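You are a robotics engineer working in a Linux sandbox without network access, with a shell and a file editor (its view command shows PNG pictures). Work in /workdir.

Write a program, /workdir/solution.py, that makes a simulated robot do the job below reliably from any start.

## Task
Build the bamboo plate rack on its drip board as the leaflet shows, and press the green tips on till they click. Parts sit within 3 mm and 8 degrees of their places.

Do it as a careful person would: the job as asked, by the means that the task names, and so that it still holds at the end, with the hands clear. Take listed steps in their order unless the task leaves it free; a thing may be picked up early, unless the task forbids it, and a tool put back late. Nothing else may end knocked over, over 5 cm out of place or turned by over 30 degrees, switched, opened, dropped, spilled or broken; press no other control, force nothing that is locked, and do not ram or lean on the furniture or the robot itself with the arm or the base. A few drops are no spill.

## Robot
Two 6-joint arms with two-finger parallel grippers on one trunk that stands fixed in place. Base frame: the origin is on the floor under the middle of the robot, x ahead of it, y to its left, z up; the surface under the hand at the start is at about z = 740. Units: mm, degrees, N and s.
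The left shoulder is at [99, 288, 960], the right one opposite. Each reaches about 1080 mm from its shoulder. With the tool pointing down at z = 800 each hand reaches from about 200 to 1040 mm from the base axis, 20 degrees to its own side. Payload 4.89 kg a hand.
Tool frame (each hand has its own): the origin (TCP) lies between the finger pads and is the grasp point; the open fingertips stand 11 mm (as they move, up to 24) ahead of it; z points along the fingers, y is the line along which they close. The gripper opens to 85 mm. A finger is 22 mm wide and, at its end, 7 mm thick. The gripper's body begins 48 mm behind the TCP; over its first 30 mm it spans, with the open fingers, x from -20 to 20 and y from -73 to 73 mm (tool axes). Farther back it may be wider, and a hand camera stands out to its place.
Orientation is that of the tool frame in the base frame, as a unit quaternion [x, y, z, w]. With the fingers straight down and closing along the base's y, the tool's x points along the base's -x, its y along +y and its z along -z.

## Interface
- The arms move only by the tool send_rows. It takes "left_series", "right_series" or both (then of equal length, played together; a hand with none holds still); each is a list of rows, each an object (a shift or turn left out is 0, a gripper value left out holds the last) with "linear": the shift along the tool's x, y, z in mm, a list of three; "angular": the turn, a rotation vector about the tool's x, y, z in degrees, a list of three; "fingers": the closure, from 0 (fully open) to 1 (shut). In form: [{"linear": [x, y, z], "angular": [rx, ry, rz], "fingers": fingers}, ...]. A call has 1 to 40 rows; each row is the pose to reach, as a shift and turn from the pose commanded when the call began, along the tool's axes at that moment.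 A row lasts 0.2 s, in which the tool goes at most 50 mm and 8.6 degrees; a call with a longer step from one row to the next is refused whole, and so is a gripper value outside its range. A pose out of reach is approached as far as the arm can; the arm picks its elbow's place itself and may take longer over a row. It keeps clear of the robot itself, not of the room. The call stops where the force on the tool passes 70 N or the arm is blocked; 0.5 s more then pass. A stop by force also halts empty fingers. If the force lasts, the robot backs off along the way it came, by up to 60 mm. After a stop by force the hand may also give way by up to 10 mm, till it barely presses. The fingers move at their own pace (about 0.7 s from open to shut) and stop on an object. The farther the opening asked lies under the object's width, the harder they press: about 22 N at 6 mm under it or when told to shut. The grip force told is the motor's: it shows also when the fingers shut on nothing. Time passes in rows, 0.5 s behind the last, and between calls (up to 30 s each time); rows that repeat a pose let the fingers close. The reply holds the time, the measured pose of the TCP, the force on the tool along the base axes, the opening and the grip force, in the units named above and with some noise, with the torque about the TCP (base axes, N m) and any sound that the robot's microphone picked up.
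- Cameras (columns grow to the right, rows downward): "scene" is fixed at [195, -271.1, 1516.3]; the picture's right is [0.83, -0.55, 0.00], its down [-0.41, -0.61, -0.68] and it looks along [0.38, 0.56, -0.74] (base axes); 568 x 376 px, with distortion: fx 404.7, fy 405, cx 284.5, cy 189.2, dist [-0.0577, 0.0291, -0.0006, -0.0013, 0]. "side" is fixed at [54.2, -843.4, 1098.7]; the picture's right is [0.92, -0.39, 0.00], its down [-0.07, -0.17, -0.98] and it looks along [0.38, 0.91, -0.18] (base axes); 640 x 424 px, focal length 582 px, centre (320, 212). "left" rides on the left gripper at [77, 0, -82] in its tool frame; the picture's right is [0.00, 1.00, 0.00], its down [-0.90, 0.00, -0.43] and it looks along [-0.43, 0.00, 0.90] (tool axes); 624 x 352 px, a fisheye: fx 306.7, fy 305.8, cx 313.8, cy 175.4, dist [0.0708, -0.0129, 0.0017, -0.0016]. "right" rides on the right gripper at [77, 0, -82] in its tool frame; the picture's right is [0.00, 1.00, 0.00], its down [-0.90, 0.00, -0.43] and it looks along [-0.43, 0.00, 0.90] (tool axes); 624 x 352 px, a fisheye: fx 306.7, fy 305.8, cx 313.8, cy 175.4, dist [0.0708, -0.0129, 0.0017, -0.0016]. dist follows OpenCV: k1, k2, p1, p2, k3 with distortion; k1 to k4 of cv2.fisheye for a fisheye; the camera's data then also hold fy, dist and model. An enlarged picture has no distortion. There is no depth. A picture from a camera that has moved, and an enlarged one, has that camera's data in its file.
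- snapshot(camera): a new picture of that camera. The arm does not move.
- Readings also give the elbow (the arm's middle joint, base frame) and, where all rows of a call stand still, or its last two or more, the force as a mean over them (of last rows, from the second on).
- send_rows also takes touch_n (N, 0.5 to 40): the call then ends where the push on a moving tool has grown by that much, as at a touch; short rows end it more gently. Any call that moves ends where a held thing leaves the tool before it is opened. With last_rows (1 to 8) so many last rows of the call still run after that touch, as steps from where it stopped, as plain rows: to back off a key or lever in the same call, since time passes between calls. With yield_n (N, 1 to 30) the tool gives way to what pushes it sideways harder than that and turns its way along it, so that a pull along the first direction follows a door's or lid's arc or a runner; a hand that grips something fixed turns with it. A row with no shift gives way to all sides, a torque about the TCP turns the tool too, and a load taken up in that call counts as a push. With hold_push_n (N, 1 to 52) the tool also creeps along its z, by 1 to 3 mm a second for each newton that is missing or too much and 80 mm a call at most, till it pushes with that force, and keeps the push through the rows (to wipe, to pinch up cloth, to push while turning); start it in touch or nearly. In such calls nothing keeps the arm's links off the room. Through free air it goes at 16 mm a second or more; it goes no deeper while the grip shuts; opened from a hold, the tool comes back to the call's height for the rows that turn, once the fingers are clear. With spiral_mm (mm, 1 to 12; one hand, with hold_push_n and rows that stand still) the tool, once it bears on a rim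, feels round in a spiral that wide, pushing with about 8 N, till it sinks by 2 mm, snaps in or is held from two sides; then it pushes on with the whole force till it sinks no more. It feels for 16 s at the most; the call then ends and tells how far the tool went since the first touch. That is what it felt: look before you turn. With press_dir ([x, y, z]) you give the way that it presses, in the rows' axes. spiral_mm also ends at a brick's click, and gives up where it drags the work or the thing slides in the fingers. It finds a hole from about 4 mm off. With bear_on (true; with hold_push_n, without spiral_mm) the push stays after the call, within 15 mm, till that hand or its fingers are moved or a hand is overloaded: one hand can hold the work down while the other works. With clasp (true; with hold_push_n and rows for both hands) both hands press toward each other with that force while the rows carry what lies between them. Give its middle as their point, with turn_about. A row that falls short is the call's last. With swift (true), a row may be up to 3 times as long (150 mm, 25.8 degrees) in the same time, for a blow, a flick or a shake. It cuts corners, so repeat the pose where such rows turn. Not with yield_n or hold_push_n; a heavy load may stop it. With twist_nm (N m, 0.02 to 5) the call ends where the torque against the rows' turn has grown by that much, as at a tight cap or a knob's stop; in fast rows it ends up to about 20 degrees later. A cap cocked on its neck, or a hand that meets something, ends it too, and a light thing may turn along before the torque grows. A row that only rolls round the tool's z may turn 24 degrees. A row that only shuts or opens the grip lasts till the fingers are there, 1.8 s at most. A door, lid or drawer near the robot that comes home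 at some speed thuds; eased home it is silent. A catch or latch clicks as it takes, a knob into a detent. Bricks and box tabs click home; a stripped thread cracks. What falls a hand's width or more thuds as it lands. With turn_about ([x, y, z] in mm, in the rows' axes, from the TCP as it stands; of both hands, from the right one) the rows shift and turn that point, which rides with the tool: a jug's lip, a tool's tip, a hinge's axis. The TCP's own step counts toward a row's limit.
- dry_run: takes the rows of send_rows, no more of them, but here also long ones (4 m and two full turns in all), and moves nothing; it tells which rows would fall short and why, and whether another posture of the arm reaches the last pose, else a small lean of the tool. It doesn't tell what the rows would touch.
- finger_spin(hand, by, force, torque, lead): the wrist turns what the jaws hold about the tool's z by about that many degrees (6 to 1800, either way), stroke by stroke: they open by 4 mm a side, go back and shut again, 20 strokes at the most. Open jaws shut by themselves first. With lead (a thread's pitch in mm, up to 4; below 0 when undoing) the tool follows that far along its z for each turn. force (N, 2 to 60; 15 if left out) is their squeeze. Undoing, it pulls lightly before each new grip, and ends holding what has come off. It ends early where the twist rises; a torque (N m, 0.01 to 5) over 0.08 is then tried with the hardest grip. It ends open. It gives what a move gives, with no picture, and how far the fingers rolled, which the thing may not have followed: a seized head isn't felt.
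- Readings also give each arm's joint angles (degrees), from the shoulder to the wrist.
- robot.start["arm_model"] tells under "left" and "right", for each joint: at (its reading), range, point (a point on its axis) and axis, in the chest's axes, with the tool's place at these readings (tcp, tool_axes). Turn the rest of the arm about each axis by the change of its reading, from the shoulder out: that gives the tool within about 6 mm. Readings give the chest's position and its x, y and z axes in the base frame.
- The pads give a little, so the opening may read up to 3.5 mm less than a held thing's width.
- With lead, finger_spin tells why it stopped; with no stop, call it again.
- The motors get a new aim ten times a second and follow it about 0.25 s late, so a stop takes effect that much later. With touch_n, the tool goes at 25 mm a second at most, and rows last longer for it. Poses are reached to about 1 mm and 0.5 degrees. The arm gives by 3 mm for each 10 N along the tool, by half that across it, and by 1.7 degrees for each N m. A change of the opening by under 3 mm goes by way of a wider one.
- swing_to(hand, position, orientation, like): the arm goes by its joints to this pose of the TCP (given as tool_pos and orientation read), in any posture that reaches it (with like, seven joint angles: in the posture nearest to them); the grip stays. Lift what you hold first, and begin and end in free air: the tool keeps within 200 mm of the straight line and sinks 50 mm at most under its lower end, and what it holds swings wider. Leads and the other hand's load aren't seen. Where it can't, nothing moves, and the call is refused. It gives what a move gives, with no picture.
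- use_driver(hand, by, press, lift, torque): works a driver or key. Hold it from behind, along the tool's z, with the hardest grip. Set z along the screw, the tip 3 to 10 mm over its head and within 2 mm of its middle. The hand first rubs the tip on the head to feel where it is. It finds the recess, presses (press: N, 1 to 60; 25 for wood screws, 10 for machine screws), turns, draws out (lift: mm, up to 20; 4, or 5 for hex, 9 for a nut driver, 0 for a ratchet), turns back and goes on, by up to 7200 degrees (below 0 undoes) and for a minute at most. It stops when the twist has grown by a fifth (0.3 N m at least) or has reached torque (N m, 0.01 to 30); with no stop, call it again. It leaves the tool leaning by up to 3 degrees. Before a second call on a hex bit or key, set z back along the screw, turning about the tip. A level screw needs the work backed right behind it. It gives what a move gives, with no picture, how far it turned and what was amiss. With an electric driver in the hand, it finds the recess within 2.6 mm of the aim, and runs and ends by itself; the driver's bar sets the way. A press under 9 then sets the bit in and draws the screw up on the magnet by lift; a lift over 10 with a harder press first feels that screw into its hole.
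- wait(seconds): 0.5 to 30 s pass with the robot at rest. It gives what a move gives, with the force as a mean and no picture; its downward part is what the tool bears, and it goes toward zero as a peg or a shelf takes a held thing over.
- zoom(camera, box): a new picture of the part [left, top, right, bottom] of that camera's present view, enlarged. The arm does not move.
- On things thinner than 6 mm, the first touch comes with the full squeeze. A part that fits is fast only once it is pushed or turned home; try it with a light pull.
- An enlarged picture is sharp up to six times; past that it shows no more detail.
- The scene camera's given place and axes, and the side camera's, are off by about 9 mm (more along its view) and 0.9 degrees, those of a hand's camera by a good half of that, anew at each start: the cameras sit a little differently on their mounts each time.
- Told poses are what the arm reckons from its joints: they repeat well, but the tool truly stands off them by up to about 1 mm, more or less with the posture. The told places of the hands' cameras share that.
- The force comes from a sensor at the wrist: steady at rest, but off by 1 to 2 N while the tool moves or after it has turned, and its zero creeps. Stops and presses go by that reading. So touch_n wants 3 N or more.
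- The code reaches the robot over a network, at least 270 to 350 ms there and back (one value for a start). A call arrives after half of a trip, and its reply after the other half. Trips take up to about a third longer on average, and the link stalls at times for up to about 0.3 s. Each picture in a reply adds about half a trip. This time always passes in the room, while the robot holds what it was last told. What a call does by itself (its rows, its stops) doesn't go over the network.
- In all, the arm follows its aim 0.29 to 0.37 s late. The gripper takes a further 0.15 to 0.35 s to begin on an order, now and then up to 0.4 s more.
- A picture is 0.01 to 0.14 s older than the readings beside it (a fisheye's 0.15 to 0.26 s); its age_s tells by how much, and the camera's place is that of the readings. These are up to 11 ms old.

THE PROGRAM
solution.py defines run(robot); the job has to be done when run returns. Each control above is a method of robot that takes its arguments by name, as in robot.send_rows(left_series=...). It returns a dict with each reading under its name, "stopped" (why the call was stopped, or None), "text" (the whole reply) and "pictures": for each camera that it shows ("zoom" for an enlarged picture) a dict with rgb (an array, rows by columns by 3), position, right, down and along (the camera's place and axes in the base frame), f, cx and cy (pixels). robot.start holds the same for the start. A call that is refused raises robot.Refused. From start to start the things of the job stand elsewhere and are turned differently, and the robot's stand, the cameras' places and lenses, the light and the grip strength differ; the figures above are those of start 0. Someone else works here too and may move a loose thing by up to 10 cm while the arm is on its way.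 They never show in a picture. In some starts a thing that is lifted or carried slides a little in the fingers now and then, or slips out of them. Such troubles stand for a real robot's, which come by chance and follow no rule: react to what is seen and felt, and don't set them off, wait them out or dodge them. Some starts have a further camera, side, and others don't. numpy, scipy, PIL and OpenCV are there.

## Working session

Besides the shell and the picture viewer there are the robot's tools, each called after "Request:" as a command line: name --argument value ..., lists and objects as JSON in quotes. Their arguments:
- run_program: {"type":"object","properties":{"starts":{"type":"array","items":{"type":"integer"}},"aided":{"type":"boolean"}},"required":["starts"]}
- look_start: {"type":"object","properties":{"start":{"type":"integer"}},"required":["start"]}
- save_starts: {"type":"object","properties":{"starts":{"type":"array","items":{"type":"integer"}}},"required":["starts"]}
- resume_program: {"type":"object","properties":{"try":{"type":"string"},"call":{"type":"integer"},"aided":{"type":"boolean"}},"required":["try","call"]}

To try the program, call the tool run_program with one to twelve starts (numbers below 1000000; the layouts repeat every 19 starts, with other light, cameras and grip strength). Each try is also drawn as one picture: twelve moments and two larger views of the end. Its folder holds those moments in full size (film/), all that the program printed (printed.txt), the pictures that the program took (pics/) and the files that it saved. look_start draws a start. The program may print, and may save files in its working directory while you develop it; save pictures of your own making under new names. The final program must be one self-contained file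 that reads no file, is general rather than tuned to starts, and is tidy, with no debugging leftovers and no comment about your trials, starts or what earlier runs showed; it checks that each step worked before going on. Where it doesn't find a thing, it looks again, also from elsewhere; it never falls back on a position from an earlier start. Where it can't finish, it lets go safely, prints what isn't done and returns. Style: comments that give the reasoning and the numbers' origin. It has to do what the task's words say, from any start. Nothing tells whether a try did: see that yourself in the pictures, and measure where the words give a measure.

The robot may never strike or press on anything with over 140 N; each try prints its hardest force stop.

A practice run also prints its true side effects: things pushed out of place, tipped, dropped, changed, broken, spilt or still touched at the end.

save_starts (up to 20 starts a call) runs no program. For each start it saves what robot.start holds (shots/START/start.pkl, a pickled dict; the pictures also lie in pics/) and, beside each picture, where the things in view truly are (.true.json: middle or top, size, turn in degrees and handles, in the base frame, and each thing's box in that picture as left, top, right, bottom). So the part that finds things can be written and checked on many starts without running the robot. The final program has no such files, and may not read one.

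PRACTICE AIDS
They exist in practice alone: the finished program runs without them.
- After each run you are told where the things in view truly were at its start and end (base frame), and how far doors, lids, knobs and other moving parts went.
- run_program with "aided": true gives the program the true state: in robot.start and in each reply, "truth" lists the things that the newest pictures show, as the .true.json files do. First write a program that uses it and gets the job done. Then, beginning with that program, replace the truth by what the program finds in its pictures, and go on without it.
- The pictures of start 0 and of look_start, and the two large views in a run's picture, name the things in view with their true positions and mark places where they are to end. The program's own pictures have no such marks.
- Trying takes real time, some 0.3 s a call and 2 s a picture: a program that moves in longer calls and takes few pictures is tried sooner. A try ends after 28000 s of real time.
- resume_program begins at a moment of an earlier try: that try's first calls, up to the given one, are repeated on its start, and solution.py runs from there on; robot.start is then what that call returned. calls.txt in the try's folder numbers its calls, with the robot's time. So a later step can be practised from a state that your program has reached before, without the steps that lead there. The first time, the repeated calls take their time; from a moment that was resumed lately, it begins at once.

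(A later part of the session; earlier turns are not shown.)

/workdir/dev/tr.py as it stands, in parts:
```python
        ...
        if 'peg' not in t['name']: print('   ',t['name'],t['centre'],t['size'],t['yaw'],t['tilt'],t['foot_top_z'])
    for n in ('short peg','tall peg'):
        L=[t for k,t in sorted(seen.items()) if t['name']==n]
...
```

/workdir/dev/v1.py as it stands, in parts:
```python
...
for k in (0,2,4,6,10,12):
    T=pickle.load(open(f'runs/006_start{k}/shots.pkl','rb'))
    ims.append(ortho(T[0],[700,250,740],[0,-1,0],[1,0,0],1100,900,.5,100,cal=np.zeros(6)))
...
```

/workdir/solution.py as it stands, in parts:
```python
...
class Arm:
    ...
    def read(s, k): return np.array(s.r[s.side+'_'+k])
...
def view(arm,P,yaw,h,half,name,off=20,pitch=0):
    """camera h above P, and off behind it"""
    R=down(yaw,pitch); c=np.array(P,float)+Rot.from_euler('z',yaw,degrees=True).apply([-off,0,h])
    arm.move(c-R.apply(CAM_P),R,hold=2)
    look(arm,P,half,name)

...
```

View /workdir/dev/t.png

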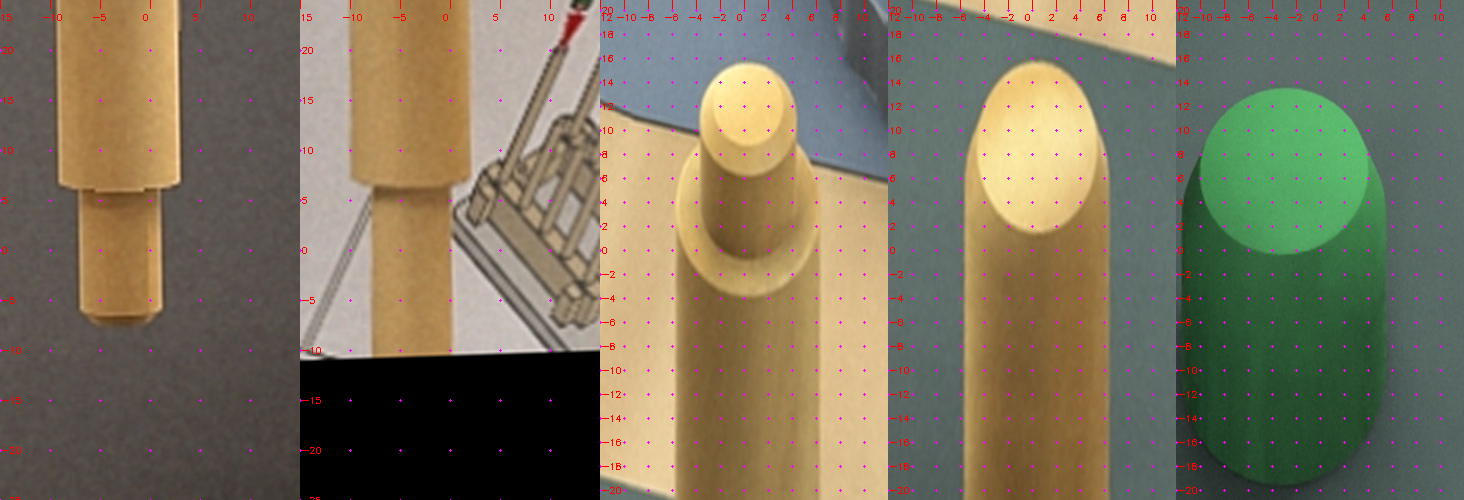

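View /workdir/dev/t2.png

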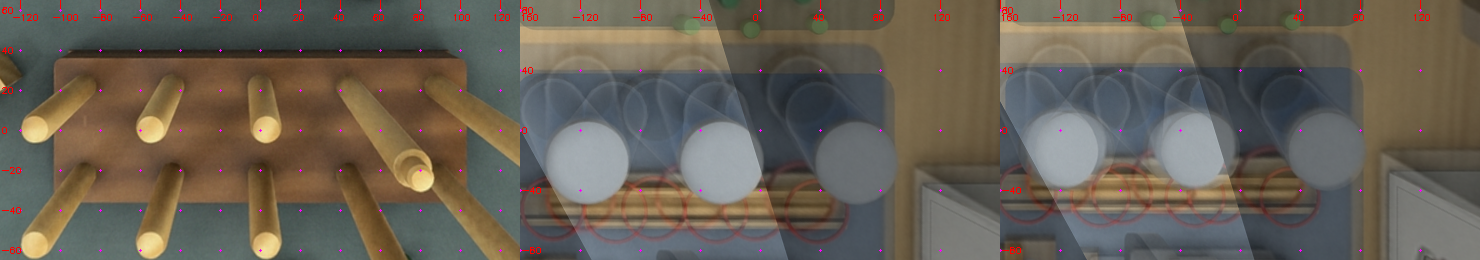

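```bash
cd /workdir
mkdir -p src; cat > src/a_geom.py <<'E'
"""Builds the bamboo plate rack on its drip board, in the leaflet's order.

The left hand does all the work. Its camera is calibrated first; then each part is found,
gripped, measured in the fingers, set over its measured place, felt home and checked.
Units are mm, degrees and N. A pose is a 4 x 4 matrix; a part's origin is the middle of its foot.
"""
import itertools

import cv2
import numpy as np
from numpy.linalg import inv, norm
from scipy.optimize import least_squares
from scipy.spatial.transform import Rotation

X, Y, Z = np.eye(3)


# ---------------------------------------------------------------- poses

def pose(place=(0, 0, 0), turn=(0, 0, 0)):
    """A pose from a place and a rotation vector."""
    T = np.eye(4)
    T[:3, :3] = cv2.Rodrigues(np.radians(np.asarray(turn, float)))[0]
    T[:3, 3] = place
    return T


def shift(x=0.0, y=0.0, z=0.0):
    return pose((x, y, z))


def spin(axis, angle):
    return pose(turn=axis * angle)


def turn_of(T):
    return Rotation.from_matrix(T[:3, :3]).as_rotvec(degrees=True)


def carry(T, points):
    return np.asarray(points, float) @ T[:3, :3].T + T[:3, 3]


def unit(v):
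    return v / np.maximum(norm(v, axis=-1, keepdims=True), 1e-9)


def heading(v):
    return np.degrees(np.arctan2(v[1], v[0]))


def angle_between(a, b):
    return np.degrees(np.arccos(np.clip(unit(a) @ unit(b), -1, 1)))


def wrap(angle):
    return (angle + 180) % 360 - 180


def span(reach, step):
    """Values from -reach to reach, with 0 among them."""
    return np.linspace(-reach, reach, 2 * int(np.ceil(reach / step)) + 1)


# ---------------------------------------------------------------- shapes
# An edge is sampled as rows of six numbers: a point and the edge's direction there.

def circle(middle, radius, count=24):
    a = np.linspace(0, 2 * np.pi, count, endpoint=False)
    out = np.c_[np.cos(a), np.sin(a), 0 * a]
    return np.c_[middle + radius * out, np.cross(Z, out)]


def segment(a, b, step):
    a, b = np.array(a, float), np.array(b, float)
    count = max(1, round(norm(b - a) / step))
    along = (np.arange(count)[:, None] + 0.5) / count
    return np.c_[a + along * (b - a), np.tile(unit(b - a), (count, 1))]


def rectangle(half_x, half_y, z, corner, step):
    """The straight parts of a rectangle with rounded corners."""
    x, y = half_x - corner, half_y - corner
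    return np.vstack([segment((-x, s * half_y, z), (x, s * half_y, z), step) for s in (-1, 1)]
                     + [segment((s * half_x, -y, z), (s * half_x, y, z), step) for s in (-1, 1)])


class Boxes:
    """A solid of boxes (x0, x1, y0, y1, z0, z1), with the edges that show well in a picture."""

    def __init__(self, boxes, edges=()):
        boxes = np.array(boxes, float).reshape(-1, 3, 2)
        self.low, self.high = boxes.min(2), boxes.max(2)
        self.bounds = self.low.min(0), self.high.max(0)
        self.lines = np.vstack([np.zeros((0, 6)), *edges])

    def distance(self, points):
        out = np.maximum(self.low - points[..., None, :], points[..., None, :] - self.high)
        return (norm(np.maximum(out, 0), axis=-1) + np.minimum(out.max(-1), 0)).min(-1)

    def edges(self, eye):
        return self.lines

    def skin(self, step=9.0):
        """Points all over the surface, closer together than a peg is thick."""
        points = []
        for low, high in zip(self.low, self.high):
            axes = [np.linspace(a, b, int(np.ceil((b - a) / step)) + 1) for a, b in zip(low, high)]
            grid = np.stack(np.meshgrid(*axes), -1).reshape(-1, 3)
            points.append(grid[((grid == low) | (grid == high)).any(1)])
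        return np.vstack(points)


class Turned:
    """A solid turned about z, given by (z, radius) from its foot to its top."""

    def __init__(self, profile, edges=()):
        self.z, self.r = np.array(profile, float).T
        radius = self.r.max()
        self.bounds = np.array([-radius, -radius, 0]), np.array([radius, radius, self.z[-1]])
        self.lines = np.vstack([np.zeros((0, 6)), *edges])
        # Outward normals (radial, z) of the foot, of each cone between two rims, and of the top.
        cones = unit(np.c_[np.diff(self.z), -np.diff(self.r)])
        self.normals = np.vstack([(0, -1), cones, (0, 1)])

    def distance(self, points):
        z = points[..., 2]
        side = np.hypot(points[..., 0], points[..., 1]) - np.interp(z, self.z, self.r)
        end = np.maximum(-z, z - self.z[-1])
        outside = np.hypot(np.maximum(side, 0), np.maximum(end, 0))
        return outside + np.minimum(np.maximum(side, end), 0)

    def edges(self, eye):
        """The outline as seen from eye, and the rims that are creased enough to show."""
        lines = [self.lines]
        for i, (z, r) in enumerate(zip(self.z, self.r)):
            rim = circle(z * Z, r, 24 if r < 15 else 60)
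            sight = eye - rim[:, :3]
            outward = (sight[:, :2] * rim[:, :2]).sum(1) / r
            below, above = (np.c_[outward, sight[:, 2]] @ self.normals[i:i + 2].T > 0).T
            creased = self.normals[i] @ self.normals[i + 1] < 0.75
            lines.append(rim[below | above if creased else below ^ above])
        for i, (radial, upward) in enumerate(self.normals[1:-1]):
            # A cone's outline runs where its normal is square to the line of sight.
            cosine = ((radial * self.r[i] + upward * (self.z[i] - eye[2]))
                      / max(radial * norm(eye[:2]), 1e-9))
            if abs(cosine) < 1 and self.z[i + 1] - self.z[i] > 1:
                for a in np.radians(heading(eye)) + np.arccos(cosine) * np.array([-1, 1]):
                    ends = [(self.r[k] * np.cos(a), self.r[k] * np.sin(a), self.z[k])
                            for k in (i, i + 1)]
                    lines.append(segment(*ends, max(1.2, (self.z[i + 1] - self.z[i]) / 24)))
        return np.vstack(lines)

    def skin(self, step=9.0):
        heights = np.r_[self.z, np.arange(step, self.z[-1], step)]
        return np.vstack([circle(z * Z, r, max(6, int(r)))[:, :3]
                          for z, r in zip(heights, np.interp(heights, self.z, self.r))])


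class Body:
    """A thing in the room: its shape and where it is believed to be."""

    def __init__(self, name, shape, at):
        self.name, self.shape, self.at = name, shape, at

    @property
    def middle(self):
        return carry(self.at, np.mean(self.shape.bounds, axis=0))

    def distance(self, points, far=40.0):
        """Distance of each point from the surface, negative inside, and far at the most."""
        local = (points - self.at[:3, 3]) @ self.at[:3, :3]
        low, high = self.shape.bounds
        near = ((local > low - far) & (local < high + far)).all(-1)
        result = np.full(near.shape, far)
        if near.any():
            result[near] = np.minimum(self.shape.distance(local[near]), far)
        return result


# The kit's dimensions, measured in close-up pictures. All holes are 8.4 wide, for tenons and
# pins of 8; the half-laps are 18.6 wide, for wood of 18.
HOLE_RADIUS = 4.2
BAR_HOLES = np.array([(-42, 0, 10), (-17, 0, 20), (17, 0, 20), (42, 0, 10)], float)
RAIL_HOLES = np.array([(38 * k, 0, 22) for k in range(-2, 3)], float)
BOARD_TOP = 8.0
PIN_ROWS = (-112.0, 40.0)      # along the board, from its middle toward the ring
RING_AT = 102.0
PEG_PITCH = 44.0               # in the block that the pegs come in
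BLOCK_TOP = 24.0
TENON = {'short peg': 14.0, 'tall peg': 20.0}

BAR = Boxes([(-65, 65, -9, 9, 0, 10), (-65, -51.3, -9, 9, 0, 20), (-32.7, 32.7, -9, 9, 0, 20),
             (51.3, 65, -9, 9, 0, 20)], [circle(h, HOLE_RADIUS) for h in BAR_HOLES])
RAIL = Boxes([(-98, 98, -9, 9, 10, 22), (-98, -85.3, -9, 9, 0, 22), (-66.7, 66.7, -9, 9, 0, 22),
              (85.3, 98, -9, 9, 0, 22)], [circle(h, HOLE_RADIUS) for h in RAIL_HOLES])
SHORT_PEG = Turned([(0, 2.8), (1.2, 4), (13.99, 4), (14, 6), (77, 6), (79, 4.9), (80, 2.4)])
TALL_PEG = Turned([(0, 2.8), (1.2, 4), (19.99, 4), (20, 6), (118, 6), (119, 5), (119.01, 4),
                   (126.8, 4), (128, 2.8)])
TIP = Turned([(0, 8.5), (15, 8.5), (18, 7)])
POT = Turned([(0, 28), (85, 28)], [circle(85 * Z, 25.5, 60)])
PIN = Turned([(0, 4), (9, 4), (12, 2.5)])
RING = Turned([(0, 32), (11, 32)], [circle(11 * Z, 29, 60)])
BOARD = Boxes([(-138, 138, -75, 75, 0, BOARD_TOP)], [rectangle(138, 75, BOARD_TOP, 18, 5)])
BLOCK = Boxes([(-103, 103, -36, 36, 0, BLOCK_TOP)], [rectangle(103, 36, BLOCK_TOP, 6, 5)])
# The leaflet lies in its own x-y plane, from its lower edge up; it leans back by 30 degrees.
LEAFLET = Boxes([(0, 306, -213, 213, -8, 0)],
                [segment((0, -210, 0), (0, 210, 0), 8)]
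                + [segment((5, y, 0), (150, y, 0), 6) for y in (-212, 212)])
LEAFLET_LEAN = shift(z=2) @ spin(Y, -60)
MAT_SIZE = (350, 600)

SHAPES = {'cross bar': BAR, 'long rail': RAIL, 'short peg': SHORT_PEG, 'tall peg': TALL_PEG,
          'tip': TIP, 'spoon pot': POT}
COUNTS = {'cross bar': 2, 'long rail': 2, 'short peg': 6, 'tall peg': 4, 'tip': 4, 'spoon pot': 1}


def part(name, at):
    return Body(name, SHAPES[name], at)


def board_set(at):
    """The drip board, its ring and its four pins."""
    return ([Body('board', BOARD, at), Body('ring', RING, at @ shift(RING_AT, 0, BOARD_TOP))]
            + [Body('pin', PIN, at @ shift(x, y, BOARD_TOP)) for x in PIN_ROWS for y in (-17, 17)])


def block_set(at):
    """The peg block and its pegs, which stand on their shoulders in two rows."""
    names = ['short peg'] * 3 + ['tall peg'] * 2
    return [Body('block', BLOCK, at)] + [
        part(name, at @ shift((k - 2) * PEG_PITCH, side * PEG_PITCH / 2, BLOCK_TOP - TENON[name]))
        for k, name in enumerate(names) for side in (1, -1)]


def fingertip(gap):
    """How far the fingertips stand ahead of the TCP: they swing on links of 57 mm,
    from 24 mm when shut to 11 mm when open."""
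    return 24 - 57 + np.sqrt(57 ** 2 - (gap / 2 - 6) ** 2)


def hand_shape(gap):
    """The gripper in the tool frame, from side views of it."""
    g, tip = gap / 2, fingertip(gap)
    knuckle = 63 + gap / 8
    boxes = [(-20, 20, -42, 42, -100, -48),       # palm
             (-38, 38, -27, 27, -200, -98), (-27, 27, -38, 38, -200, -98),    # round body
             (-55, -30, -18, 18, -120, -80),      # box on its back
             (64, 99, -13, 13, -113, -80), (38, 70, -6, 6, -125, -100)]       # camera and stalk
    for s in (-1, 1):
        boxes += [(-11, 11, s * g, s * (g + 7), tip - 38, tip),               # pad
                  (-8, 8, s * g, s * (g + 13), tip - 42, tip - 6),            # finger
                  (-14, 14, s * g, s * (g + 31), tip - 58, tip - 41),         # its joint
                  (-20, 20, s * g, s * (g + 31 + knuckle) / 2, -55, tip - 52),
                  (-20, 20, s * 20, s * knuckle, -92, -52)]
    return Boxes(boxes)
E
cat > src/b_vision.py <<'E'


# ---------------------------------------------------------------- pictures

class View:
    """An enlarged picture of the hand camera (free of distortion) and where it was taken."""

    def __init__(self, picture, tool, gap, mount):
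        self.rgb = cv2.GaussianBlur(picture['rgb'].astype(np.float32), (0, 0), 0.7)
        self.f, self.centre = picture['f'], np.array([picture['cx'], picture['cy']])
        self.tool, self.mount = tool, mount
        self.hand = Body('hand', hand_shape(gap), tool)

    @property
    def camera(self):
        return self.tool @ self.mount

    @property
    def eye(self):
        return self.camera[:3, 3]

    def project(self, points):
        local = (points - self.eye) @ self.camera[:3, :3]
        return self.f * local[..., :2] / np.maximum(local[..., 2:], 1) + self.centre

    def scale(self, point):
        """Pixels per mm at a point."""
        return self.f / max((point - self.eye) @ self.camera[:3, 2], 1)

    def on_level(self, pixels, z):
        flat = (np.asarray(pixels, float) - self.centre) / self.f
        rays = np.concatenate([flat, np.ones_like(flat[..., :1])], -1) @ self.camera[:3, :3].T
        return self.eye + rays * (z - self.eye[2]) / np.minimum(rays[..., 2:], -1e-3)

    def within(self, pixels, border=3):
        return ((pixels > border) & (pixels < np.array(self.rgb.shape[1::-1]) - 1 - border)).all(-1)

    def shows(self, points, bodies, own=()):
        """Which points are in the picture and hidden neither by the hand nor by a body."""
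        return self.within(self.project(points)) & in_sight(points, self.eye,
                                                            [self.hand, *bodies], own)

    def colours(self):
        """Brightness, greenness and warmth (red over blue); the last two ignore the exposure."""
        r, g, b = cv2.split(self.rgb + 4)
        return (r + g + b) / 3, (g - np.maximum(r, b)) / g, np.log(r / b)


def in_sight(points, eye, bodies, own=()):
    """Which points can be seen from eye. They may lie on the surface of the bodies in own."""
    length = norm(eye - points, axis=-1)[:, None] - 35      # stop short of the camera's own case
    steps = np.minimum(np.r_[0.7, 1.5, 3, np.arange(5, 150, 4.0)], length)
    steps = np.c_[steps, np.maximum(length - np.arange(0, 110, 5.0), 5)]
    rays = points[:, None] + steps[..., None] * unit(eye - points)[:, None]
    seen = np.ones(len(points), bool)
    for body in {*bodies, *own}:
        seen &= body.distance(rays, far=1.0).min(1) > (-0.1 if body in own else 0.3)
    return seen


def sample(image, pixels):
    pixels = np.ascontiguousarray(pixels, np.float32)
    return cv2.remap(image, pixels, None, cv2.INTER_LINEAR, borderMode=cv2.BORDER_REPLICATE)


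class Outline:
    """The edges of some bodies that a view should show, to be matched to the picture's edges."""

    def __init__(self, view, bodies, others=()):
        lines = []
        for body in bodies:
            local = body.shape.edges(carry(inv(body.at), view.eye))
            lines.append(np.c_[carry(body.at, local[:, :3]), local[:, 3:] @ body.at[:3, :3].T])
        lines = np.vstack(lines)
        seen = view.shows(lines[:, :3], others, bodies)
        self.view, self.share = view, seen.mean()
        self.points = lines[seen, :3]
        self.pixels = view.project(self.points)
        self.along = unit(view.project(self.points + 0.1 * lines[seen, 3:]) - self.pixels)
        self.across = self.along[:, ::-1] * (1, -1)
        self.usable = len(self.points) >= 14
        self.scale = view.scale(self.points.mean(0)) if self.usable else 1.0

    def offsets(self, reach):
        """For each point, how far across (px) the picture's edge lies, and how strong it is."""
        steps = span(reach + 1, 0.5)
        line = self.pixels[:, None] + steps[:, None] * self.across[:, None]
        colour = sum(sample(self.view.rgb, line + k * self.along[:, None]) for k in (-1, 0, 1)) / 3
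        slope = norm(colour[:, 2:] - colour[:, :-2], axis=-1) / (steps[2] - steps[0])
        slope = cv2.GaussianBlur(slope, (5, 1), 1.0)
        left, mid, right = slope[:, :-2], slope[:, 1:-1], slope[:, 2:]
        steps = steps[2:-2]
        merit = mid * ((mid >= left) & (mid >= right)) * np.exp(-(steps / reach) ** 2)
        best = np.arange(len(merit)), merit.argmax(1)
        bend = np.maximum(2 * mid[best] - left[best] - right[best], 1e-6)
        between = np.clip((right[best] - left[best]) / (2 * bend), -1, 1) * (steps[1] - steps[0])
        return steps[best[1]] + between, mid[best] * (merit[best] > 0)

    def agreement(self):
        """The share of the points that have an edge where they should."""
        if not self.usable:
            return 0.0
        slack = max(0.8, 0.3 * self.scale)
        offset, strength = self.offsets(3 * slack)
        return float(np.mean((abs(offset) < slack) & (strength > FAINT_EDGE)))

    def best_of(self, moves, step):
        """Of many rigid moves, about step mm apart, the one that lays the outline best on edges."""
        blur = max(0.6, 0.5 * step * self.scale)
        smooth = cv2.GaussianBlur(self.view.rgb, (0, 0), blur)
        dx, dy = (cv2.Sobel(smooth, -1, *d) * (blur + 0.7) / 8 for d in ((1, 0), (0, 1)))
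        # Edge directions as doubled angles, so that either side may be the brighter one.
        field = np.dstack([(dx * dx - dy * dy).sum(-1), 2 * (dx * dy).sum(-1)])
        field /= (dx * dx + dy * dy).sum(-1)[..., None] + (3 * FAINT_EDGE) ** 2
        nx, ny = self.across.T
        wanted = np.c_[nx * nx - ny * ny, 2 * nx * ny]
        merits = []
        for batch in np.array_split(moves, len(moves) // 1000 + 1):
            points = self.points @ batch[:, :3, :3].transpose(0, 2, 1) + batch[:, None, :3, 3]
            match = (sample(field, self.view.project(points)) * wanted).sum(-1)
            merits.append((np.maximum(match, 0) ** 2).mean(1))
        return moves[np.concatenate(merits).argmax()]


FAINT_EDGE = 3.0       # grey levels per pixel; the camera's grain stays under this


def move_bodies(bodies, move):
    for body in bodies:
        body.at = move @ body.at


def grid_of_moves(frame, *ranges):
    """All moves made of shifts along and turns about the axes of frame (six lists of values)."""
    values = np.array(list(itertools.product(*ranges)), float)
    moves = np.tile(np.eye(4), (len(values), 1, 1))
    moves[:, :3, 3] = values[:, :3]
    moves[:, :3, :3] = Rotation.from_rotvec(values[:, 3:], degrees=True).as_matrix()
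    return frame @ moves @ inv(frame)


def search(view, bodies, others, moves, step):
    """Moves the bodies by the best of the given moves."""
    outline = Outline(view, bodies, others)
    if outline.usable:
        move_bodies(bodies, outline.best_of(moves, step))


def fit(view, bodies, others, frame, play, reach=2.0):
    """Moves the bodies, as one, until their edges lie on the picture's; gives the agreement.

    play tells how far they may be off: three shifts along and three turns about frame's axes.
    """
    play, total = np.array(play, float), np.zeros(6)
    for narrowing in (1, 0.7, 0.4, 0.25, 0.2):
        outline = Outline(view, bodies, others)
        if not outline.usable:
            return 0.0
        window = max(2.0, reach * narrowing * outline.scale)
        offset, strength = outline.offsets(window)
        local = carry(inv(frame), outline.points)
        slopes = np.stack([
            ((view.project(carry(frame @ pose(d[:3], d[3:]), local)) - outline.pixels)
             * outline.across).sum(1) * 100 for d in np.diag(play) / 100], 1)
        step = np.zeros(6)
        for tolerance in window * np.array([1, 0.6, 0.4, 0.3]):
            miss = (offset - slopes @ step) / tolerance
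            weight = np.minimum(strength / (4 * FAINT_EDGE), 1) ** 2 / (1 + miss ** 2) ** 2
            step = np.linalg.solve(slopes.T * weight @ slopes + np.eye(6),
                                   slopes.T * weight @ offset - total)
        total += step
        move_bodies(bodies, frame @ pose((step * play)[:3], (step * play)[3:]) @ inv(frame))
    return Outline(view, bodies, others).agreement()


def fit_on_table(view, bodies, others, reach=2.0, roam=0.0, twist=0.0):
    """Fits things that can only slide and turn flat, after a search of roam mm and twist degrees."""
    frame = pose(np.mean([body.middle for body in bodies], axis=0))
    if roam:
        step = max(0.7, roam / 10)
        moves = grid_of_moves(frame, span(roam, step), span(roam, step), [0], [0], [0],
                              span(twist, step))
        search(view, bodies, others, moves, step)
    return fit(view, bodies, others, frame, (5, 5, 0, 0, 0, 3), reach)


# ---------------------------------------------------------------- finding things

def find_rectangle(view, mask, z, size, headings, allowed=None, open_end=False):
    """The pose of the level rectangle that mask fills best while leaving a band round it empty,
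    and the contrast of the two (1 at best). With open_end, mask may go on past its +x side."""
    cell, half, band = 3.0, 200, 4
    middle = view.on_level(np.array(view.rgb.shape[1::-1]) / 2, z)
    cells = np.arange(-half, half + 1) * cell
    flat = np.stack(np.meshgrid(cells, cells, [0.0], indexing='ij'), -1)[:, :, 0]
    rows, columns = (2 * round(side / cell / 2 - 0.5) + 1 for side in size)
    outer = (columns + 2 * band, rows + (1 if open_end else 2) * band)
    best = (None, -1.0)
    for angle in headings:
        points = carry(pose(middle, angle * Z), flat)
        pixels = view.project(points)
        top = sample(mask.astype(np.float32), pixels) * view.within(pixels).astype(np.float32)
        inside = cv2.boxFilter(top, -1, (columns, rows), normalize=False)
        around = cv2.boxFilter(top, -1, outer, normalize=False,
                               anchor=(columns // 2 + band, rows // 2 + band)) - inside
        contrast = inside / (rows * columns) - around / (outer[0] * outer[1] - rows * columns)
        if allowed:
            contrast[~allowed(points)] = -1
        peak = np.unravel_index(contrast.argmax(), contrast.shape)
        if contrast[peak] > best[1]:
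            best = pose(points[peak], angle * Z), float(contrast[peak])
    return best


def surfaces(view):
    """Masks of the bare table, the dark mat, white things and the dark wood of the peg block.

    The pale wooden table fills much of any wide view, so its colour is the yardstick.
    """
    bright, green, warm = view.colours()
    table = (warm > np.percentile(warm, 75) - 0.1) & (bright > np.percentile(bright, 60))
    bright = bright / np.median(bright[table])
    green = green - np.median(green[table])
    warm = warm - np.median(warm[table])
    return {'table': (warm > -0.2) & (bright > 0.45),
            'mat': (warm < -0.4) & (bright < 0.62) & (green > 0.14),
            'white': (warm < -0.27) & (warm > -0.65) & (bright > 0.62),
            'block': (warm > 0.1) & (bright < 0.68) & (green < -0.14)}


def find_holes(view, z):
    """The middles of dark round spots, 8.4 mm wide, in wood at about height z."""
    red = view.rgb[..., 0] + 4
    width = int(13 * view.f / (view.eye[2] - z)) | 1
    around = cv2.morphologyEx(red, cv2.MORPH_CLOSE, np.ones((width, width), np.uint8))
    warm = view.colours()[2]
    holes = []
    for darkness in (0.55, 0.7, 0.4):
        contours = cv2.findContours((red < darkness * around).astype(np.uint8), cv2.RETR_LIST,
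                                    cv2.CHAIN_APPROX_NONE)[0]
        for contour in contours:
            if not 8 <= len(contour) <= 4 * width:
                continue
            rim = view.on_level(contour[:, 0], z)
            middle = rim.mean(0)
            radii = norm(rim - middle, axis=1)
            wood = sample(warm, view.project(circle(middle, 6.5)[None, :, :3]))
            if (2.6 < radii.mean() < 5 and radii.std() < 0.8 and np.median(wood) > 0.3
                    and all(norm(middle - hole) > 5 for hole in holes)):
                holes.append(middle)
    return holes


def find_beams(view, table):
    """Cross bars and rails that stand as they will in the rack, told by their rows of holes."""
    holes = np.array(find_holes(view, table + 21)).reshape(-1, 3)
    found = []
    for name, pattern in (('long rail', RAIL_HOLES), ('cross bar', BAR_HOLES)):
        for a, b in itertools.combinations(holes, 2):
            # The second hole from each end: these lie in the top face of either part.
            if abs(norm(b - a) + 2 * pattern[1, 0]) > 3:
                continue
            at = pose((*(a + b)[:2] / 2, table), heading(b - a) * Z)
            expected = view.on_level(view.project(carry(at, pattern)), table + 21)
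            met = norm(expected[:, None] - holes, axis=-1).min(1) < 3
            body = part(name, at)
            # A hole on a notch's floor may be hidden; a rail needs all five to be told from a shifted one.
            if (met.sum() >= (5 if name == 'long rail' else 3)
                    and all(other.distance(body.middle[None])[0] > 3 for other in found)
                    and fit_on_table(view, [body], []) > 0.6):
                found.append(body)
    return found


def green_patches(view):
    """Masks of the connected patches of the kit's strong green (0.45; the mat has about 0.06)."""
    mask = cv2.morphologyEx((view.colours()[1] > 0.22).astype(np.uint8), cv2.MORPH_OPEN,
                            np.ones((3, 3), np.uint8))
    for contour in cv2.findContours(mask, cv2.RETR_EXTERNAL, cv2.CHAIN_APPROX_NONE)[0]:
        if view.within(contour[:, 0], 1).all():
            yield cv2.convexHull(contour)[:, 0].astype(np.float32)


def silhouette(view, body):
    rims = np.vstack([circle(z * Z, r)[:, :3] for z, r in zip(body.shape.z, body.shape.r)])
    return cv2.convexHull(view.project(carry(body.at, rims)).astype(np.float32))[:, 0]


def centroid(polygon):
    m = cv2.moments(polygon)
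    return np.array([m['m10'], m['m01']]) / max(m['m00'], 1e-6)


def find_green(view, table):
    """Tips and the pot: green patches that have their size and outline."""
    found = []
    for patch in green_patches(view):
        for name in ('tip', 'spoon pot'):
            half = SHAPES[name].z[-1] / 2
            spot = view.on_level(centroid(patch), table + half)
            body = part(name, pose(spot - half * Z))
            body.at[:3, 3] += spot - view.on_level(centroid(silhouette(view, body)), table + half)
            model = silhouette(view, body)
            shared = cv2.intersectConvexConvex(patch, model)[0]
            if shared > 0.7 * max(cv2.contourArea(patch), cv2.contourArea(model)):
                if fit_on_table(view, [body], [], reach=half / 4) > 0.5:
                    found.append(body)
    return found
E
cat > dev/off.py <<'E'
import pickle,sys,json,glob,time
exec(open('src/a_geom.py').read()); exec(open('src/b_vision.py').read())
np.set_printoptions(precision=2,suppress=True,linewidth=160)
_a=np.arctan2(.4315,.9021)
M0=np.eye(4); M0[:3,:3]=np.array([[0,1,0],[-np.cos(_a),0,-np.sin(_a)],[-np.sin(_a),0,np.cos(_a)]]).T; M0[:3,3]=[77,0,-82]
MC0=M0@pose([-6.54,-2.28,-1.32],[-0.21,0.02,-0.39])
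def mk(s,mount=M0,gap=85):
    c=s['pic']; T=np.eye(4); T[:3,:3]=Rotation.from_matrix(np.array([c['right'],c['down'],c['along']]).T).as_matrix()@M0[:3,:3].T; T[:3,3]=s['p']
    return View(c,T,gap,mount)
def draw(v,groups,others=(),up=1):
    im=np.clip(v.rgb[:,:,::-1],0,255).astype(np.uint8).copy()
    if up!=1: im=cv2.resize(im,None,fx=up,fy=up,interpolation=cv2.INTER_CUBIC)
    for g in groups:
        o=Outline(v,g,others)
        if not o.usable: continue
        sl=max(.8,.3*o.scale); off,st=o.offsets(3*sl)
        for p,d,s in zip(o.pixels,off,st):
            cv2.circle(im,tuple(np.round(((p+.5)*up-.5)*16).astype(int)),16,(255,0,0) if abs(d)<sl and s>FAINT_EDGE else (0,0,255),-1,cv2.LINE_AA,4)
    return im
def grid(ims,cols,size=None):
    if size: ims=[cv2.resize(i,(size,size),interpolation=cv2.INTER_AREA) for i in ims]
    while len(ims)%cols: ims=ims+[ims[0]*0]
    return np.vstack([np.hstack(ims[i:i+cols]) for i in range(0,len(ims),cols)])
def desc(b): return f'{b.name}({b.at[0,3]:.1f},{b.at[1,3]:.1f},{b.at[2,3]:.1f}|{heading(b.at[:3,0]):.1f})'
E
cat > dev/t1.py <<'E'
exec(open('dev/off.py').read())
ims=[]
for k in (0,2,4,6,10,12):
    T=pickle.load(open(f'runs/006_start{k}/shots.pkl','rb'))
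    v=mk(T[0],MC0 if k==0 else M0); m=surfaces(v); t=time.time()
    im=np.zeros((624,624,3),np.uint8)
    for n,c in (('table',(90,160,200)),('mat',(0,120,0)),('white',(255,255,255)),('block',(0,0,255))): im[m[n]]=c
    ims.append(im)
    mat,c=find_rectangle(v,m['mat'],740,MAT_SIZE,span(6,1)); print(k,'mat',mat[:2,3],heading(mat[:3,0]),round(c,2))
    at,c=find_rectangle(v,m['white'],748,(276,150),np.arange(0,180,3)); o=[]
    for f in (0,180):
        B=board_set(at@spin(Z,f)); fit_on_table(v,B[:1],[],6); o.append((desc(B[0]),round(Outline(v,B[1:]).agreement(),2)))
    print('  ',round(c,2),o)
    at,c=find_rectangle(v,m['block'],764,(206,72),np.arange(0,180,3)); o=[]
    for f in (0,180):
        B=block_set(at@spin(Z,f)); a=fit_on_table(v,B,[],2,12,5); o.append((desc(B[0]),round(a,2)))
    print('  ',round(c,2),o,round(time.time()-t,1))
    if k in (0,4):
      for s in T[:5]:
        v=mk(s,MC0 if k==0 else M0); t=time.time(); print('    ',[desc(b) for b in find_beams(v,740)+find_green(v,740)],round(time.time()-t,1))
cv2.imwrite('dev/t.png',grid(ims,3,330))
E
python3 dev/t1.py
```

```text
0 mat [627.03 327.8 ] 0.0 0.55
   0.87 [('board(687.6,334.0,748.0|75.2)', 0.11), ('board(687.6,334.0,748.0|-104.8)', 0.41)]
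   0.74 [('block(650.8,123.5,764.0|177.3)', 0.4), ('block(651.4,123.0,764.0|-2.5)', 0.43)] 5.1
     ['long rail(438.9,287.6,740.0|-170.0)', 'long rail(440.4,98.7,740.0|-144.9)', 'cross bar(544.1,522.9,740.0|179.6)', 'tip(865.7,419.8,740.0|-0.0)', 'tip(554.9,378.2,740.0|0.0)', 'spoon pot(430.6,477.9,740.0|0.0)'] 0.3
     ['long rail(438.8,287.5,740.0|-170.0)', 'cross bar(644.5,605.6,740.0|167.4)', 'cross bar(544.2,522.7,740.0|179.6)', 'spoon pot(430.7,477.7,740.0|0.0)', 'tip(554.8,378.3,740.0|0.0)'] 0.3
     ['cross bar(644.3,605.2,740.0|167.2)'] 0.2
     ['tip(666.0,33.8,740.0|0.0)'] 0.1
     ['tip(725.6,36.4,740.0|-0.0)', 'tip(665.7,32.8,740.0|-0.0)'] 0.1
2 mat [675.98 229.93] 0.0 0.52
   0.82 [('board(694.9,229.1,748.0|89.8)', 0.12), ('board(694.9,229.1,748.0|-90.2)', 0.44)]
   0.76 [('block(673.7,20.1,764.0|175.0)', 0.46), ('block(670.9,24.9,764.0|-5.9)', 0.41)] 5.2
4 mat [726.52 330.61] 0.0 0.56
   0.84 [('board(774.5,324.9,748.0|92.2)', 0.12), ('board(774.5,324.9,748.0|-87.8)', 0.43)]
   0.73 [('block(758.9,136.8,764.0|0.4)', 0.49), ('block(761.0,136.0,764.0|-179.6)', 0.44)] 4.6
     ['long rail(541.1,478.3,740.0|174.9)', 'long rail(520.0,332.7,740.0|-157.4)', 'cross bar(802.6,511.9,740.0|175.2)', 'tip(956.6,359.3,740.0|-0.0)', 'tip(689.5,38.0,740.0|0.0)', 'tip(620.6,137.8,740.0|0.0)', 'spoon pot(603.0,570.4,740.0|0.0)', 'tip(449.3,211.0,740.0|-0.0)'] 0.3
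     ['long rail(541.7,479.6,740.0|175.0)', 'long rail(520.8,333.5,740.0|-157.5)', 'tip(599.9,231.9,740.0|-0.0)', 'tip(449.5,211.2,740.0|-0.0)'] 0.1
     ['cross bar(802.8,512.7,740.0|175.4)', 'tip(597.9,231.1,740.0|-0.0)'] 0.1
     ['tip(689.3,38.1,740.0|-0.0)', 'tip(620.1,138.1,740.0|-0.0)'] 0.1
     ['tip(690.2,38.9,740.0|-0.0)', 'tip(620.9,138.6,740.0|-0.0)'] 0.1
6 mat [671.66 280.1 ] 1.0 0.52
   0.83 [('board(709.3,259.4,748.0|91.5)', 0.09), ('board(709.3,259.4,748.0|-88.5)', 0.48)]
   0.75 [('block(723.4,31.2,764.0|168.1)', 0.42), ('block(711.0,44.2,764.0|-13.4)', 0.47)] 6.3
10 mat [725.74 241.05] 0.0 0.54
   0.64 [('board(751.8,216.2,748.0|90.3)', 0.08), ('board(751.8,216.2,748.0|-89.7)', 0.28)]
   0.65 [('block(740.6,-10.6,764.0|168.1)', 0.5), ('block(740.0,-10.2,764.0|-11.8)', 0.57)] 5.8
12 mat [617.   322.99] 2.0 0.54
   0.9 [('board(654.0,364.3,748.0|88.0)', 0.48), ('board(654.0,364.3,748.0|-92.0)', 0.07)]
   0.73 [('block(659.0,116.6,764.0|-0.7)', 0.36), ('block(658.6,117.1,764.0|179.0)', 0.34)] 4.8
```

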